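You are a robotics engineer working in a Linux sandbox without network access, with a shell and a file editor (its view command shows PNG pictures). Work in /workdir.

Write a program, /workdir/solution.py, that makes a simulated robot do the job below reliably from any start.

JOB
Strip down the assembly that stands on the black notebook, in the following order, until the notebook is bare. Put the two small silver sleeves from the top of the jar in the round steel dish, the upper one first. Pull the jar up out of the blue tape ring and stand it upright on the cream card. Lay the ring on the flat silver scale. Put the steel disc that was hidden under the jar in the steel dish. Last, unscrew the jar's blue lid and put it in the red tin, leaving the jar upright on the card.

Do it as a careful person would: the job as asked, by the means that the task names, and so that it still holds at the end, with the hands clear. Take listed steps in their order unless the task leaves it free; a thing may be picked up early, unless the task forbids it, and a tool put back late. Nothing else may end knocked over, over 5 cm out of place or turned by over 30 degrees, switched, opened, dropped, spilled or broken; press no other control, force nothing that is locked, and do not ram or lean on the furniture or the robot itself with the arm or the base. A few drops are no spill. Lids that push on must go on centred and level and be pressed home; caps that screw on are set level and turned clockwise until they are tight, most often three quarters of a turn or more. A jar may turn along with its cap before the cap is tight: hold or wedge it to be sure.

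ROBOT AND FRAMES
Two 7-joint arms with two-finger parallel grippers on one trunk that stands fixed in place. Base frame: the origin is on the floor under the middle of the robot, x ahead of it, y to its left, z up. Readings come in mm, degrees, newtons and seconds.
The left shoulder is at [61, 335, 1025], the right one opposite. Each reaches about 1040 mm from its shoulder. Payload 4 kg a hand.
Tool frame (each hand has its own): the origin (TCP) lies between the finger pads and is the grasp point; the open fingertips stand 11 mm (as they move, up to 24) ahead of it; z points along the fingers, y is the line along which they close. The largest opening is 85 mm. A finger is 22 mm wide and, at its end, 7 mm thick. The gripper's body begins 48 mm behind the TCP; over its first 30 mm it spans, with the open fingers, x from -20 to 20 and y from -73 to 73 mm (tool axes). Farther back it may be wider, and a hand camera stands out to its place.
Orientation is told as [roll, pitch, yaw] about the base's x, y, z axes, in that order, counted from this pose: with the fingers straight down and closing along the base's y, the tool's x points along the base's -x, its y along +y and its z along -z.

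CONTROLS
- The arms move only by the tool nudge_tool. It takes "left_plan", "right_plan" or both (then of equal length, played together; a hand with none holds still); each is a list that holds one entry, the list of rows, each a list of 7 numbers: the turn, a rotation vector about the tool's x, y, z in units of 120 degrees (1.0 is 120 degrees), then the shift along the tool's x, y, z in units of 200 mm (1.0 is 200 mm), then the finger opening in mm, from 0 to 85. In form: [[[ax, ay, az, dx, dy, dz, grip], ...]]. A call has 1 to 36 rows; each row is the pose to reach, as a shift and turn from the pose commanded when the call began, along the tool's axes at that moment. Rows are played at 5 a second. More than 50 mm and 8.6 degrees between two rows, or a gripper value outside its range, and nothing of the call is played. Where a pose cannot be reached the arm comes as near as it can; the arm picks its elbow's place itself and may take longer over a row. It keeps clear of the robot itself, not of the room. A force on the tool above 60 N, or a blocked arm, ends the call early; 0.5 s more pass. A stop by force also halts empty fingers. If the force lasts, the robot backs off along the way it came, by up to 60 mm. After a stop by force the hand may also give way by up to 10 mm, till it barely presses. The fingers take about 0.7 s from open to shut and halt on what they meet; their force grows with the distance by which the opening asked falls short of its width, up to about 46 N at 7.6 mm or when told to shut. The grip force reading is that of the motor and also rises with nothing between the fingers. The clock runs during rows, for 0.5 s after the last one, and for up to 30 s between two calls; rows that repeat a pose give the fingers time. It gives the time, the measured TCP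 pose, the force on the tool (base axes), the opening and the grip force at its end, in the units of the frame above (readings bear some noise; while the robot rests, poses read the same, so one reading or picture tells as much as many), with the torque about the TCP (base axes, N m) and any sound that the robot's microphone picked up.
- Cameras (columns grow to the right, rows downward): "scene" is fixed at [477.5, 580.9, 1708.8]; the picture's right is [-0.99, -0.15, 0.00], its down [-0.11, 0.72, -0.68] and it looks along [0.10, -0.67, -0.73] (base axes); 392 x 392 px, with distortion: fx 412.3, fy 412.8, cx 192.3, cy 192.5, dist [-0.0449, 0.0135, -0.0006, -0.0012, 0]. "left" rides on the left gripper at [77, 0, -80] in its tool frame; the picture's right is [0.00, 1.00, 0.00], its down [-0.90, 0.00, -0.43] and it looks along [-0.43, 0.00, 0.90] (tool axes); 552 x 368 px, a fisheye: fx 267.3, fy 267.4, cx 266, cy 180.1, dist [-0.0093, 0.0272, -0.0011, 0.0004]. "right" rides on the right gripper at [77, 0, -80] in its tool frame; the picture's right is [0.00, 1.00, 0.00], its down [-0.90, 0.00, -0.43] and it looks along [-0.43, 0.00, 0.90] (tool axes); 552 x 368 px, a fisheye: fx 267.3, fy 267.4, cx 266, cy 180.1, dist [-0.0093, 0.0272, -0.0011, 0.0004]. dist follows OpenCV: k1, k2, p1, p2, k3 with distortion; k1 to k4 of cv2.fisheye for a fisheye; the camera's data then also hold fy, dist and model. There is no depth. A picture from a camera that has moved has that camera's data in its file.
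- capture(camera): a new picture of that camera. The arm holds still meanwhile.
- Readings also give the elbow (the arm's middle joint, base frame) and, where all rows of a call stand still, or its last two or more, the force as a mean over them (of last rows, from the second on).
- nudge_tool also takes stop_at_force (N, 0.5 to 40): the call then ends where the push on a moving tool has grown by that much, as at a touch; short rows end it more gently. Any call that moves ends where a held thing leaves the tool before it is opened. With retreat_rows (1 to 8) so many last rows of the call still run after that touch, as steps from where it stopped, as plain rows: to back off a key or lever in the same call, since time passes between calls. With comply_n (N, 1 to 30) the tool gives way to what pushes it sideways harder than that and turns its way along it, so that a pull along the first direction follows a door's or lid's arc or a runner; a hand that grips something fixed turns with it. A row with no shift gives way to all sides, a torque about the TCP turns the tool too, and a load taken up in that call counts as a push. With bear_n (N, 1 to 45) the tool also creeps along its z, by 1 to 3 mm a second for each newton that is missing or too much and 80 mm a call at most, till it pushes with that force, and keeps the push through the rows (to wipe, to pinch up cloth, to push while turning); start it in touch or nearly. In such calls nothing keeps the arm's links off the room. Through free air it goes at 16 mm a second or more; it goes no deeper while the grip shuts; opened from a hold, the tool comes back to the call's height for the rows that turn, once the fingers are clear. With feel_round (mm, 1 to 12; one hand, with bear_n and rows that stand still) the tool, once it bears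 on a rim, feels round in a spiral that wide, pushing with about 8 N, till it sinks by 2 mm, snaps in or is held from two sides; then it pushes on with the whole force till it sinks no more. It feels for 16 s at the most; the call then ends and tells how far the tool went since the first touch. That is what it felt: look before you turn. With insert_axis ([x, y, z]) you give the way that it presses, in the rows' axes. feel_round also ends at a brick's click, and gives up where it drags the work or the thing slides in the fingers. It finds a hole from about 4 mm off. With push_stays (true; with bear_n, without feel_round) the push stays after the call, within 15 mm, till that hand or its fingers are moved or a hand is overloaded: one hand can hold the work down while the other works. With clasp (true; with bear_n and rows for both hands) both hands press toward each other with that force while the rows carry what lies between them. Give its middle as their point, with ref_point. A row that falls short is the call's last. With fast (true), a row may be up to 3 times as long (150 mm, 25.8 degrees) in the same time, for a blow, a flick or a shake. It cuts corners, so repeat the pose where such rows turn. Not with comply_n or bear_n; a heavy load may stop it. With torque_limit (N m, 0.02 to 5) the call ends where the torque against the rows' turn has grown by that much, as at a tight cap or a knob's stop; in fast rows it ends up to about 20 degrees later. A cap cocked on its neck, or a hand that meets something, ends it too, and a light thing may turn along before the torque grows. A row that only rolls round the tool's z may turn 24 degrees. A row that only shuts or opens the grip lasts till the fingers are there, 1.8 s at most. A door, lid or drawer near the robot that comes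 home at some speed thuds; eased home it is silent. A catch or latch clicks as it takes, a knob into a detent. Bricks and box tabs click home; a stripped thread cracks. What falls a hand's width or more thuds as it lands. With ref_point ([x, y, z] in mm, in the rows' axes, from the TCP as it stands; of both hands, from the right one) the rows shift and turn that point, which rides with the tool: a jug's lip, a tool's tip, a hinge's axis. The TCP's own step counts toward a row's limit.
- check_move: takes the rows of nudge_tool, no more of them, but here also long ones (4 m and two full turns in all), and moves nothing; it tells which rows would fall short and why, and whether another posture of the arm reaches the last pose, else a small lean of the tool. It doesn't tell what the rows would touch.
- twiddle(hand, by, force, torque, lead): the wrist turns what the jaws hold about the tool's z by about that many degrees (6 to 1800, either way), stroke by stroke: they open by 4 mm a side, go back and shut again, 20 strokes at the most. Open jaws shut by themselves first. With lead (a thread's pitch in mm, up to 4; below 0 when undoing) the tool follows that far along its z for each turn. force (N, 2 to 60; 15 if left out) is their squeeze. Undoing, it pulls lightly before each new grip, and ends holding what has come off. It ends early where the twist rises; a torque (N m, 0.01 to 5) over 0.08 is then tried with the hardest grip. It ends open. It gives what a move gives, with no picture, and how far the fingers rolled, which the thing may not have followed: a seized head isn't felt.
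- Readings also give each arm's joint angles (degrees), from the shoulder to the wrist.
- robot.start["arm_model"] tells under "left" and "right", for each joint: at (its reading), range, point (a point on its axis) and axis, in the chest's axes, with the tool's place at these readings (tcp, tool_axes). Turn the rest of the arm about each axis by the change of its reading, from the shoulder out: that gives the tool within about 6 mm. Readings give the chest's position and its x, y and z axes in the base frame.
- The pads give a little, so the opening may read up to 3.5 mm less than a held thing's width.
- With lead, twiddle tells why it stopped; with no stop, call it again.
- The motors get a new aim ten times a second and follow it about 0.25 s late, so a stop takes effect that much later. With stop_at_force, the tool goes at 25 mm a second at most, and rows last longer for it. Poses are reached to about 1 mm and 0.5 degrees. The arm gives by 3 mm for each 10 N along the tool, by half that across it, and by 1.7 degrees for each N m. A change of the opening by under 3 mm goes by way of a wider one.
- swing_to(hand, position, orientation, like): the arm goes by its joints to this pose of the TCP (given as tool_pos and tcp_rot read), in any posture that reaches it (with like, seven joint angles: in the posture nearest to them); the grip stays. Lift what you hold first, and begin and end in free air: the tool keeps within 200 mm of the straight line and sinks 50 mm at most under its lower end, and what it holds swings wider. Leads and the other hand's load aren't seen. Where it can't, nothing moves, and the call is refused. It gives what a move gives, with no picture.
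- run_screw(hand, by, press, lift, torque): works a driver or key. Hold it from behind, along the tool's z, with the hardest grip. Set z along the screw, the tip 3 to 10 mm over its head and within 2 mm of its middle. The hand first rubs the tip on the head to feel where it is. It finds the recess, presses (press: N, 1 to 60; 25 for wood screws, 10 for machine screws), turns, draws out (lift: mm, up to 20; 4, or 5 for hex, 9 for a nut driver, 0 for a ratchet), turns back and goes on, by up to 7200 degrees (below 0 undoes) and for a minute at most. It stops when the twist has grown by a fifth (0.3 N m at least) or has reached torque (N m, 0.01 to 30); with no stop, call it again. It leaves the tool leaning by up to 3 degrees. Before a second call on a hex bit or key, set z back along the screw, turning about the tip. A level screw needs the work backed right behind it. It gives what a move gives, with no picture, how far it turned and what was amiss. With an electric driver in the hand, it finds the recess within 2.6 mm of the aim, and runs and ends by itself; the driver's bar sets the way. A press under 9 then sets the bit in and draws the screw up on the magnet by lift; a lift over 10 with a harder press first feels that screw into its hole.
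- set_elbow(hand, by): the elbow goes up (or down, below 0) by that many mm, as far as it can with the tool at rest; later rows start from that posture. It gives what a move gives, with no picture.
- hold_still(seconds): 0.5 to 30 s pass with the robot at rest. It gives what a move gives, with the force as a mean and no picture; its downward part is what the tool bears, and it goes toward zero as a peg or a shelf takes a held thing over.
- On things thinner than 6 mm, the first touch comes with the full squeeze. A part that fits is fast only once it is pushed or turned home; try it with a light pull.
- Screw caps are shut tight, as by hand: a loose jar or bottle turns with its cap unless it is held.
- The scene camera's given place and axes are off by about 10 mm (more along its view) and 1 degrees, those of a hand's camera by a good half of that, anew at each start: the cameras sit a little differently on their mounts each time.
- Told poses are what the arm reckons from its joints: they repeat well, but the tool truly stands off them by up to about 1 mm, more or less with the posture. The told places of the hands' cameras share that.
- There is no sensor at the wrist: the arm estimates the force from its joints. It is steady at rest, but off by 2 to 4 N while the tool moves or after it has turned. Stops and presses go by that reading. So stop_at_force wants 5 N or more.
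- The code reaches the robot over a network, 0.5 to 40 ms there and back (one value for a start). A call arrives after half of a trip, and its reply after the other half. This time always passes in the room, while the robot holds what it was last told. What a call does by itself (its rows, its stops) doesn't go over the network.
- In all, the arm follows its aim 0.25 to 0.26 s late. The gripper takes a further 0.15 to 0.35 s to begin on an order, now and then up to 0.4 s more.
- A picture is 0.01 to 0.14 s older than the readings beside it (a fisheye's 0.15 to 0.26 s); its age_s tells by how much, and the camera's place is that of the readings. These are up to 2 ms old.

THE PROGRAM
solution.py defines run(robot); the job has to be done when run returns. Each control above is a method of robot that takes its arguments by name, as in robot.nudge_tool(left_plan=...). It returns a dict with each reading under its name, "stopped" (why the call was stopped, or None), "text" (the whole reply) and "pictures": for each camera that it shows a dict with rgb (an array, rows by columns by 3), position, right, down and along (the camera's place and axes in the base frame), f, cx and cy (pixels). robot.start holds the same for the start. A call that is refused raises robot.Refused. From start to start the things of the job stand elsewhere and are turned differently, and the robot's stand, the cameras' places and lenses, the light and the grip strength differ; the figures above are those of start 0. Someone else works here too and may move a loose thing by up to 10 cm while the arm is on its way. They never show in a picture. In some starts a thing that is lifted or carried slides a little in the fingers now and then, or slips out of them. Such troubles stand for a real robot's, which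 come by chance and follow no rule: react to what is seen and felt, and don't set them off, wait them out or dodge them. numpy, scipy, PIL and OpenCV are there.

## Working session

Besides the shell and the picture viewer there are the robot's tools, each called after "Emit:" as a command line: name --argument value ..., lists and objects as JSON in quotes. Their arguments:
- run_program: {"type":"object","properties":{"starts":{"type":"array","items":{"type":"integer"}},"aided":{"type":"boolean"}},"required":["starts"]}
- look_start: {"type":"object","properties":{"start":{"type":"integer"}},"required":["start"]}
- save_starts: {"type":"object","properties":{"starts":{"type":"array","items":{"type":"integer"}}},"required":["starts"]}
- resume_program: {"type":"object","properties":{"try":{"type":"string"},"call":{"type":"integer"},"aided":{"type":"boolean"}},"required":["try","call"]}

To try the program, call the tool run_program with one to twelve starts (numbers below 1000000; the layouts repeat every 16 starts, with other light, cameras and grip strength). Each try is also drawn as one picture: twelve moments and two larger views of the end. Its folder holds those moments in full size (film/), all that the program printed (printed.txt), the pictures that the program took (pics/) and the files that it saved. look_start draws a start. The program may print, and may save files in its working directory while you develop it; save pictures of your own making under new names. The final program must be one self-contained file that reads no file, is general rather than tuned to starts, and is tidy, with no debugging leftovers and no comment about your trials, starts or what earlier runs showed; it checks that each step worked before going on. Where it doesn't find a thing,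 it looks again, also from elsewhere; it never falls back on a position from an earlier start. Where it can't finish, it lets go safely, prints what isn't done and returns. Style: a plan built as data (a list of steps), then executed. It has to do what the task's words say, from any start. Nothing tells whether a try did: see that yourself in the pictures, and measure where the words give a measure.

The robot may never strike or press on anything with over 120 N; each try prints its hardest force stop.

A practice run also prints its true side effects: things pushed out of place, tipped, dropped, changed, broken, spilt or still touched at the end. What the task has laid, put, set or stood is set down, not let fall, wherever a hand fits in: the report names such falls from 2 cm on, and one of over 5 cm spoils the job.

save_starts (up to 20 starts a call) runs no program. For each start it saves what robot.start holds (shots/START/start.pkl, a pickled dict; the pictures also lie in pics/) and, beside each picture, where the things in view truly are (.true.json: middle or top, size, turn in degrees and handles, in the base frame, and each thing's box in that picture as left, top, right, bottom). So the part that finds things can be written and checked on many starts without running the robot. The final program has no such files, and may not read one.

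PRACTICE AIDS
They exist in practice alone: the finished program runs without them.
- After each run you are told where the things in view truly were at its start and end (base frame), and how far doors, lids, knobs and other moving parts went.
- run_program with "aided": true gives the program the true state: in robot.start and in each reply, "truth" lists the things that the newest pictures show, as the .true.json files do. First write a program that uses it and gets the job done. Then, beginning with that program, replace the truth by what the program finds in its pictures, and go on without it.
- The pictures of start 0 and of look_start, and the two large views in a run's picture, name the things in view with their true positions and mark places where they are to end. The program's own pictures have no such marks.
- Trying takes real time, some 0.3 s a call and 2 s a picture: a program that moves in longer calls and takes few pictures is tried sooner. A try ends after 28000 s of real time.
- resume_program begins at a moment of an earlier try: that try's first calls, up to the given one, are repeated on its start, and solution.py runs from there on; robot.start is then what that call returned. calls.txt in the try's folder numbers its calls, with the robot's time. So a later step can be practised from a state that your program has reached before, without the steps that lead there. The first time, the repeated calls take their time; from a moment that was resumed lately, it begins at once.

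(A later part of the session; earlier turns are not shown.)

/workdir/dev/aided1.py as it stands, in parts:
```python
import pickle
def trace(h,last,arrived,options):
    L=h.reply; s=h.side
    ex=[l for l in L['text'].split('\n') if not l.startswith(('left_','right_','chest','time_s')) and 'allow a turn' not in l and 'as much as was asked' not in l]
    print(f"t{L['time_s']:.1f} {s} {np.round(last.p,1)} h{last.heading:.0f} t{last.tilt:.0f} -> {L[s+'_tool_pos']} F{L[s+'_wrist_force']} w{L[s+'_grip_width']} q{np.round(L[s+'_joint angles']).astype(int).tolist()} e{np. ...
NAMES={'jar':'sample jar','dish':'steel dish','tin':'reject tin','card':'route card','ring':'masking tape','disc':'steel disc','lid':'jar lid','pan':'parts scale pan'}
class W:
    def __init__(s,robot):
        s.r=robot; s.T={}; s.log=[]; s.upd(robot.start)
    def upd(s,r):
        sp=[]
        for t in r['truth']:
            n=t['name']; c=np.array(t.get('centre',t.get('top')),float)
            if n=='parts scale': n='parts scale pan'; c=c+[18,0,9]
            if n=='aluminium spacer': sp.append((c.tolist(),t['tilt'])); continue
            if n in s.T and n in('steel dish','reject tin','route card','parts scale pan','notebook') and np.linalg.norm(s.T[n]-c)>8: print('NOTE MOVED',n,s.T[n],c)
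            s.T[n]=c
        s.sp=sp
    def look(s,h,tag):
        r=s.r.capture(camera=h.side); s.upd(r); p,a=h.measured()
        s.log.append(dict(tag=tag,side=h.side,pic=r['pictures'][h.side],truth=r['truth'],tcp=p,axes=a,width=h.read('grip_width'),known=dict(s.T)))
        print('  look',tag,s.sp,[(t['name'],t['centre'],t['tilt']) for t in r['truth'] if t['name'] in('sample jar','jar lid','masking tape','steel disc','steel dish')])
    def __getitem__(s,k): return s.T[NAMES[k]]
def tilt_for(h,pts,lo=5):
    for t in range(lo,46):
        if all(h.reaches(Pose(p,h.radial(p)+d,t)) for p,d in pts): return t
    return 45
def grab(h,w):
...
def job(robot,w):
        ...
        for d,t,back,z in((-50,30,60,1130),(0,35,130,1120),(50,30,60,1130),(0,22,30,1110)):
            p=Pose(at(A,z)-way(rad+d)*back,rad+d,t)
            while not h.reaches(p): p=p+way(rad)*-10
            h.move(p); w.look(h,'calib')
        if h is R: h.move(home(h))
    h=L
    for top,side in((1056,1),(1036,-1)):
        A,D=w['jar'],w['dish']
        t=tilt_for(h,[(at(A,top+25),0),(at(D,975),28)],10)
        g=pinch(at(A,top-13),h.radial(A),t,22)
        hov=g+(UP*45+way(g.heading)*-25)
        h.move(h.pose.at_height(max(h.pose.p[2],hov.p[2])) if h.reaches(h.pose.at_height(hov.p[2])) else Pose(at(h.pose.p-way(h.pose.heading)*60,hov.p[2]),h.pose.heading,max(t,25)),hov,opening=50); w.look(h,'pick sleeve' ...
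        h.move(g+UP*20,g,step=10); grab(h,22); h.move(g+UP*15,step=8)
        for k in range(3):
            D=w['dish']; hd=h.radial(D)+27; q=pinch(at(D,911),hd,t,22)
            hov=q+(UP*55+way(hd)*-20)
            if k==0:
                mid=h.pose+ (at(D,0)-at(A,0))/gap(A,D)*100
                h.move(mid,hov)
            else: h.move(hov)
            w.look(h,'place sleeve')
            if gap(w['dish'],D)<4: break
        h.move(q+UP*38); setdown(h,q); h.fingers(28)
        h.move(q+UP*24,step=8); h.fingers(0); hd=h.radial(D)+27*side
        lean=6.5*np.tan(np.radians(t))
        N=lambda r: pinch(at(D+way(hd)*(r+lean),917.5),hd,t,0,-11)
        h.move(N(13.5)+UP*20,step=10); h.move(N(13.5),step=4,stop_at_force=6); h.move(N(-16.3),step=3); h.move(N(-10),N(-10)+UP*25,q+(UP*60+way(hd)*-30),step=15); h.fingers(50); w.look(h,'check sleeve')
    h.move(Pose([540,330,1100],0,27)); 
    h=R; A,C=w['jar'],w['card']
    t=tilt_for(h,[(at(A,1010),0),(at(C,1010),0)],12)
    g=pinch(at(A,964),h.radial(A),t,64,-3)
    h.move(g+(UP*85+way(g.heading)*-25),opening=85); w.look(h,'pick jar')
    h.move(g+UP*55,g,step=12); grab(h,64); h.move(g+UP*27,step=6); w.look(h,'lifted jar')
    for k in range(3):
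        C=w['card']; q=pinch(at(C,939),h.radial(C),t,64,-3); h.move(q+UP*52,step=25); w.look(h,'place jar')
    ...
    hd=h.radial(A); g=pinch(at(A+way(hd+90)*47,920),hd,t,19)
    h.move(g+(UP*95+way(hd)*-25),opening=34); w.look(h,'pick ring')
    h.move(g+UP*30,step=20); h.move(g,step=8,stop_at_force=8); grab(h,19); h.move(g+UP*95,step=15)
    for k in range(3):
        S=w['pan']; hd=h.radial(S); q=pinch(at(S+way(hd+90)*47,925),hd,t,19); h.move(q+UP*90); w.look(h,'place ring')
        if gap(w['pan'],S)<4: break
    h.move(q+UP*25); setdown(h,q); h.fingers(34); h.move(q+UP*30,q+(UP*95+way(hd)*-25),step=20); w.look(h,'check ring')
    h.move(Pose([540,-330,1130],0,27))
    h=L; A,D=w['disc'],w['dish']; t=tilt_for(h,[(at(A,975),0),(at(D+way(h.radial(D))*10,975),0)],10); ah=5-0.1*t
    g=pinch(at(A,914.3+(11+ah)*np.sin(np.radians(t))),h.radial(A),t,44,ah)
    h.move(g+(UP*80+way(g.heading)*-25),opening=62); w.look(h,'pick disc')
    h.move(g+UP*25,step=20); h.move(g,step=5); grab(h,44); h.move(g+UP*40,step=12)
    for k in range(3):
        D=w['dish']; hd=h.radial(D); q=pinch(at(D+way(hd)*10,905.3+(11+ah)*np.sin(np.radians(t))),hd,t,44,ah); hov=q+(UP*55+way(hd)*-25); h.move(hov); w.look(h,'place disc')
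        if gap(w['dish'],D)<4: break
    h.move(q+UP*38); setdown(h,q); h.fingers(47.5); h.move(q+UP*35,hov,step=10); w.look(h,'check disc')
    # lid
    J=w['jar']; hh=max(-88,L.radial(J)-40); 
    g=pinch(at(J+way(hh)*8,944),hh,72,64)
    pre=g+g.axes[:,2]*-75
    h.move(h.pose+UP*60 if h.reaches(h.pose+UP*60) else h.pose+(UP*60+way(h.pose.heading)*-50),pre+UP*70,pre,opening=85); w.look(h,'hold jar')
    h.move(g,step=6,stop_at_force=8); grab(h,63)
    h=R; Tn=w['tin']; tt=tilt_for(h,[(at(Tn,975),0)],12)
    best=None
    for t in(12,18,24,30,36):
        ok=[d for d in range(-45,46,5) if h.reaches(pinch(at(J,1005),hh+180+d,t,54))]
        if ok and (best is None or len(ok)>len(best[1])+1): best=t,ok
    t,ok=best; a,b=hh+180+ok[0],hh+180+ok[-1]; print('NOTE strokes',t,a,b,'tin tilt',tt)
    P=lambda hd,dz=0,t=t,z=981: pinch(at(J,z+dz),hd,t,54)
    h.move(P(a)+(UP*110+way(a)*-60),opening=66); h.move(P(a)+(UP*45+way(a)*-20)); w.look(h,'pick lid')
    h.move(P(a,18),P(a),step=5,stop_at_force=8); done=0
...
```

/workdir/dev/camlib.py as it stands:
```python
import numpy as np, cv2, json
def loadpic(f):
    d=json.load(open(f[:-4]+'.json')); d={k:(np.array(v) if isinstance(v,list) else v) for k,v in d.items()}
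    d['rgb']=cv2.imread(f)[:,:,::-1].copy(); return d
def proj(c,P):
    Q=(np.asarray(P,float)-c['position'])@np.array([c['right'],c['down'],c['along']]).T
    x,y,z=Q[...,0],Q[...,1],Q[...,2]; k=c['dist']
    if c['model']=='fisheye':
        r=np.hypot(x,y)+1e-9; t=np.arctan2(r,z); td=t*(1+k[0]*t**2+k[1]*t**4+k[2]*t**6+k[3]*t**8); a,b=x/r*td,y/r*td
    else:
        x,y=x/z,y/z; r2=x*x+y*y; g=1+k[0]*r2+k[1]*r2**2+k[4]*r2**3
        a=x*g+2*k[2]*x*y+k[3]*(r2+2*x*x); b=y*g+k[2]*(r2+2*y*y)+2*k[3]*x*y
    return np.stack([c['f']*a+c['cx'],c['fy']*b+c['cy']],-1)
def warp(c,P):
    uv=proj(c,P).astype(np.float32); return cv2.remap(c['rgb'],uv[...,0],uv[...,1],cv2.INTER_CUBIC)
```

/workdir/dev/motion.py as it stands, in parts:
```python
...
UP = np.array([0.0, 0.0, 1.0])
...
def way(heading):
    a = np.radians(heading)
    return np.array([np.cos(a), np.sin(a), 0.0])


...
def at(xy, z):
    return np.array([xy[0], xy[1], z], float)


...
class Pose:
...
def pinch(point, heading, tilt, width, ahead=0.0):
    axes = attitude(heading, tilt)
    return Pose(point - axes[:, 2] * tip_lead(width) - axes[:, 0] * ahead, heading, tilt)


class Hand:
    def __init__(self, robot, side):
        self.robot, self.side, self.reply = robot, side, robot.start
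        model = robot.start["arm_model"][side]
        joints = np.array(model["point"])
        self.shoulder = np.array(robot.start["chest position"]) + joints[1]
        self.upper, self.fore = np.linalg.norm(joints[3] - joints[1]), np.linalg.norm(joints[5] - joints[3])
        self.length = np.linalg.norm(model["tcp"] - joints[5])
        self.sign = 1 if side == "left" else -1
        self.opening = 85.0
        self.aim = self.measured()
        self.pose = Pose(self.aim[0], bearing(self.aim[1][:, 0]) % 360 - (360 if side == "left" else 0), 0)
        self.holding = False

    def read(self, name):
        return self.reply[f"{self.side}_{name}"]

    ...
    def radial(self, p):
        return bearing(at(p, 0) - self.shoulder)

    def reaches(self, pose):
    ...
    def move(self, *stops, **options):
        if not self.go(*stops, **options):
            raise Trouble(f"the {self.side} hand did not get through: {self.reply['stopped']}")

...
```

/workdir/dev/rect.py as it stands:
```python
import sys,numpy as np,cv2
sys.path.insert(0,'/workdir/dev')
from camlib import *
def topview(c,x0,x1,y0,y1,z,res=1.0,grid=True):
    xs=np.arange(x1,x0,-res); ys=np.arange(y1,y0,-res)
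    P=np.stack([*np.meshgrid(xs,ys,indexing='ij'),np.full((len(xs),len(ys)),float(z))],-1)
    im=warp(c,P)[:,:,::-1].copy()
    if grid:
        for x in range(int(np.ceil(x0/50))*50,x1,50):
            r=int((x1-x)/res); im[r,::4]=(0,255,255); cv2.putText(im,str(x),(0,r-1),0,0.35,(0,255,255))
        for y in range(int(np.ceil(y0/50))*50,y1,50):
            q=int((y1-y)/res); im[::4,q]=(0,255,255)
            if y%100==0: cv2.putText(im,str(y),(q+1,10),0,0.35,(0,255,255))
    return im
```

View /workdir/m1.png

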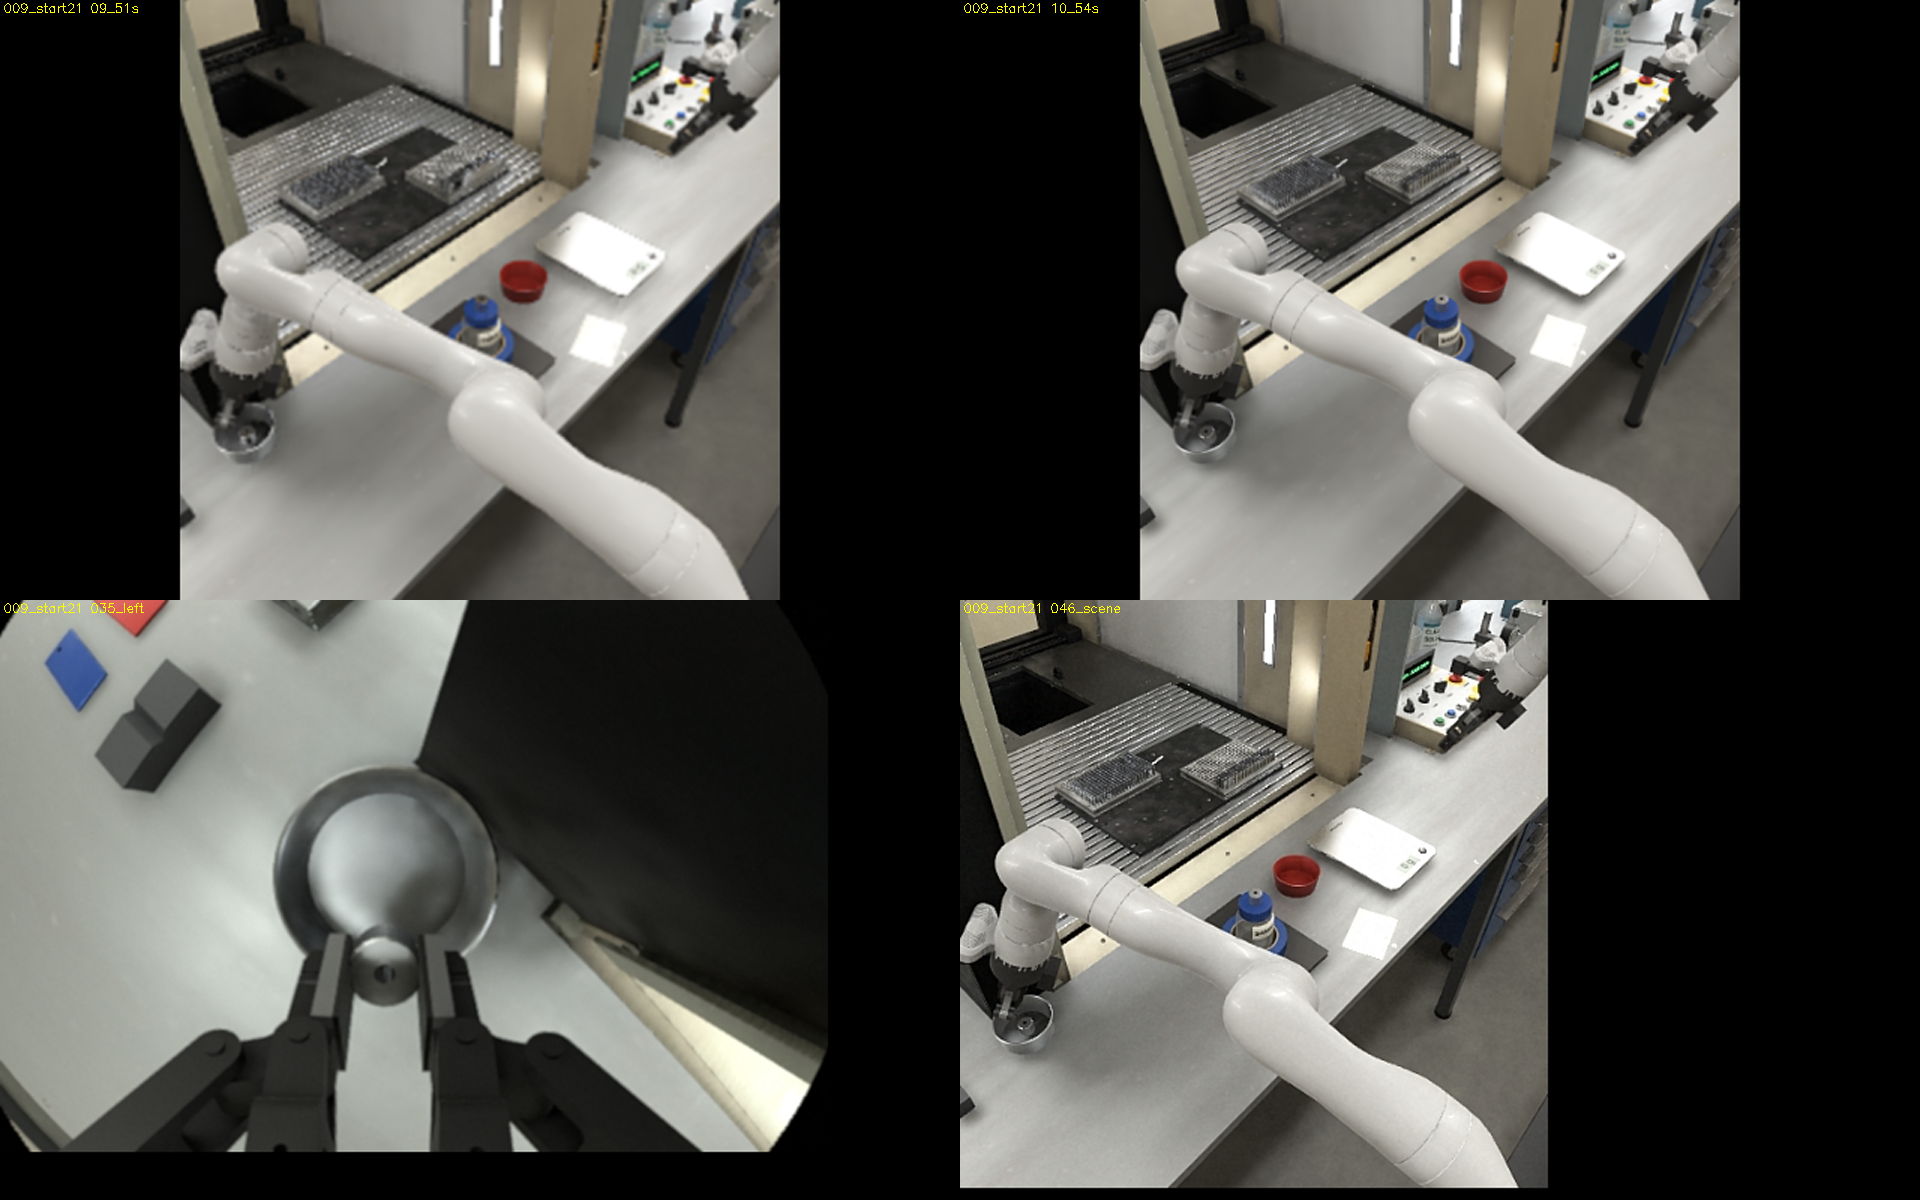

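```bash
cd /workdir && sed -i 's/r=int((x1-x)\/res);/r=min(int((x1-x)\/res),len(xs)-1);/; s/q=int((y1-y)\/res);/q=min(int((y1-y)\/res),len(ys)-1);/' dev/rect.py && python - <<'E'
import sys; sys.path.insert(0,'/workdir/dev')
from rect import *
a=topview(loadpic('runs/009_start21/pics/035_left.png'),650,1050,300,800,900,1.0)
b=topview(loadpic('runs/009_start21/pics/003_left.png'),650,1050,300,800,900,1.0)
c=topview(loadpic('runs/009_start21/pics/006_right.png'),650,1050,-600,-100,900,1.0)
d=cv2.resize(cv2.imread('runs/009_start21/pics/003_left.png'),(600,400)); e=cv2.resize(cv2.imread('runs/009_start21/pics/006_right.png'),(600,400))
cv2.imwrite('m2.png',np.vstack([np.hstack([a,b,c]),np.hstack([d,e,np.zeros((400,300,3),np.uint8)])]))
E
```

```text
(no output)
```

View /workdir/m2.png

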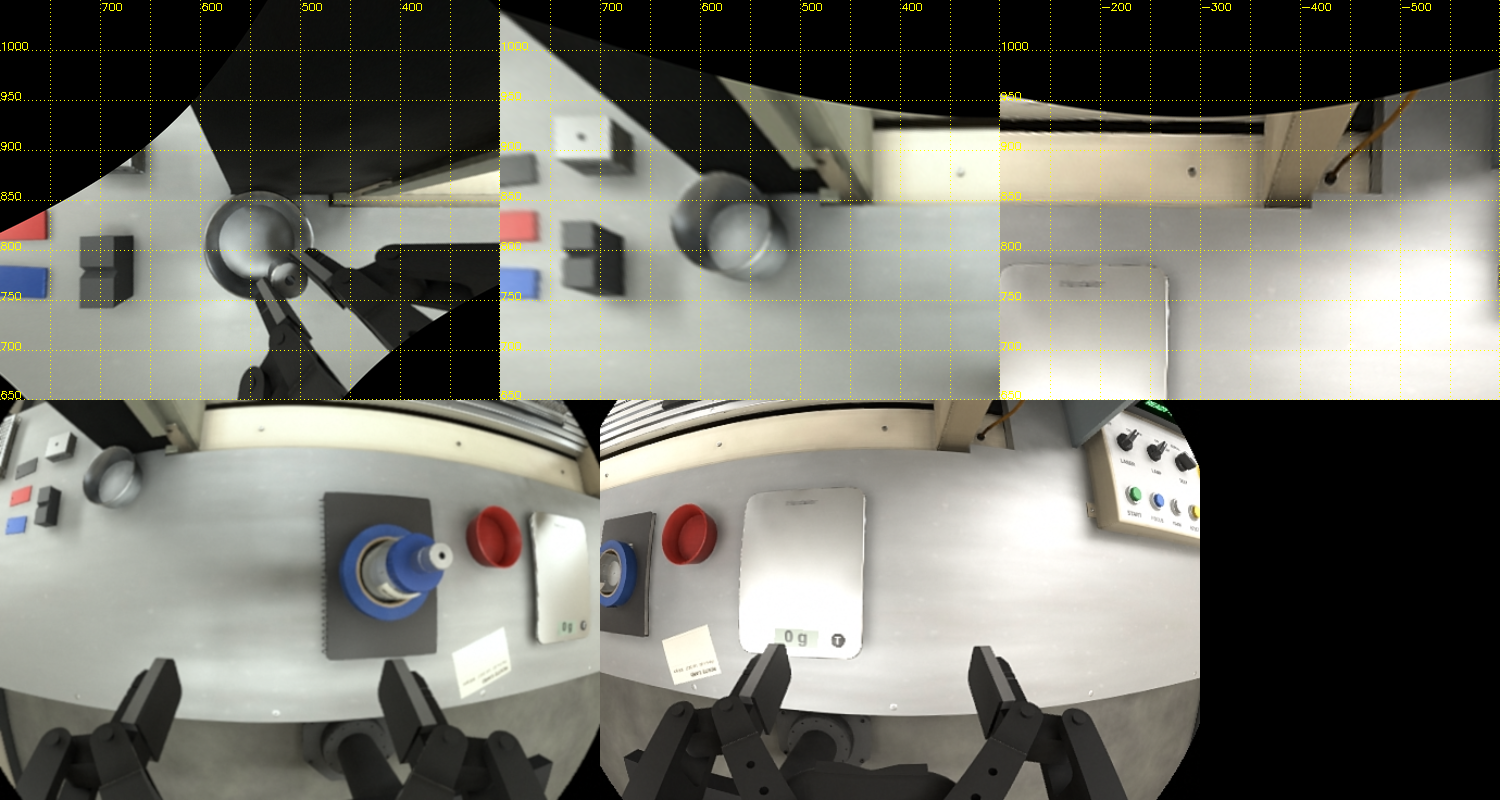

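```bash
cd /workdir && python - <<'E'
import pickle,numpy as np
d=pickle.load(open('shots/5/start.pkl','rb'))
print(d['arm_model']['left']['range']); print(d.keys())
s=open('dev/aided1.py').read()
s=s.replace('''def tilt_for(h,pts,lo=5):
    for t in range(lo,46):
        if all(h.reaches(Pose(p,h.radial(p)+d,t)) for p,d in pts): return t
    return 45''','''def front(p):
    return max((p.p+p.axes@[101,y,-83])[0] for y in(-15,15))
def tilt_for(h,pts,lo=5,low=None,lim=1e9):
    for t in range(lo,46):
        if all(h.reaches(Pose(p,h.radial(p)+d,t)) for p,d in pts) and (low is None or front(low(t))<=lim): return t
    return 45
def free(w): return max(w['jar'][0]+105 if False else w.T['notebook'][0]+105 if 'notebook' in w.T else 0,w['pan'][0]+92,w['tin'][0]+50,w['dish'][0]+50)''')
s=s.replace("t=tilt_for(h,[(at(A,top+25),0),(at(D,975),28)],10)","t=tilt_for(h,[(at(A,top+25),0),(at(D,975),0)],10,lambda t:pinch(at(D,912),h.radial(D),t,22),free(w)); print('NOTE sleeve tilt',t)")
s=s.replace("g=pinch(at(A,top-13),h.radial(A),t,22)","g=pinch(at(A,top-12),h.radial(A),t,22)")
s=s.replace("hd=h.radial(D)+27; q=pinch(at(D,911),hd,t,22)","hd=h.radial(D); q=pinch(at(D,912),hd,t,22)")
s=s.replace('''        lean=6.5*np.tan(np.radians(t))
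        N=lambda r: pinch(at(D+way(hd)*(r+lean),917.5),hd,t,0,-11)
''','''        NN=lambda r,t: pinch(at(D+way(hd)*(r+6.5*np.tan(np.radians(t))),917.5),hd,t,0,-11)
        tp=tilt_for(h,[(at(D+way(hd)*15,965),27*side)],10,lambda t:NN(13.5,t),free(w)); print('NOTE push tilt',tp)
        N=lambda r: NN(r,tp)
        h.move(N(-5)+UP*22,step=10)
''')
s=s.replace("t=tilt_for(h,[(at(A,975),0),(at(D+way(h.radial(D))*10,975),0)],10); ah=5-0.1*t","t=tilt_for(h,[(at(A,975),0),(at(D+way(h.radial(D))*10,975),0)],10,lambda t:pinch(at(D+way(h.radial(D))*10,910),h.radial(D),t,44,5-0.1*t),free(w)); ah=5-0.1*t; print('NOTE disc tilt',t)")
s=s.replace("tt=tilt_for(h,[(at(Tn,975),0)],12)","tt=tilt_for(h,[(at(Tn,975),0)],12,lambda t:pinch(at(Tn,926),h.radial(Tn),t,54,-3),free(w))")
s=s.replace("h.move(q+UP*35,hov,step=10); w.look(h,'check disc')","h.move(q+UP*14,step=5); h.move(q+UP*35,hov,step=10,opening=40); w.look(h,'check disc')")
s=s.replace('''def trace(h,last,arrived,options):
    L=h.reply; s=h.side
''','''SEEN={}
def trace(h,last,arrived,options):
    L=h.reply; s=h.side
    for t in L.get('truth',[]):
        n=t['name']
        if n in('steel dish','reject tin','route card','parts scale','notebook'):
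            c=np.array(t['centre']+[t['yaw']])
            if n in SEEN and np.abs(SEEN[n]-c).max()>3: print('NOTE SHIFT',L['time_s'],n,SEEN[n],c)
            SEEN[n]=c
''')
s=s.replace("if n in s.T and n in('steel dish','reject tin','route card','parts scale pan','notebook') and np.linalg.norm(s.T[n]-c)>8","if n in s.T and n in('steel dish','reject tin','route card','parts scale pan','notebook') and np.linalg.norm(s.T[n]-c)>4")
open('dev/aided1.py','w').write(s)
E
cat dev/motion.py dev/aided1.py > solution.py && python -c "import solution"; grep -n "def free" solution.py
```

```text
[[-175.0, 175.0], [-126.0, 126.0], [-175.0, 175.0], [2.0, 145.0], [-175.0, 175.0], [-117.0, 117.0], [-175.0, 175.0]]
dict_keys(['stopped', 'text', 'time_s', 'left_tool_pos', 'left_tcp_rot', 'left_wrist_force', 'left_moment', 'left_grip_width', 'left_grasp_force', 'left_joint angles', 'left_elbow', 'right_tool_pos', 'right_tcp_rot', 'right_wrist_force', 'right_moment', 'right_grip_width', 'right_grasp_force', 'right_joint angles', 'right_elbow', 'chest position', 'chest axes', 'pictures', 'arm_model'])
174:def free(w): return max(w['jar'][0]+105 if False else w.T['notebook'][0]+105 if 'notebook' in w.T else 0,w['pan'][0]+92,w['tin'][0]+50,w['dish'][0]+50)
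```

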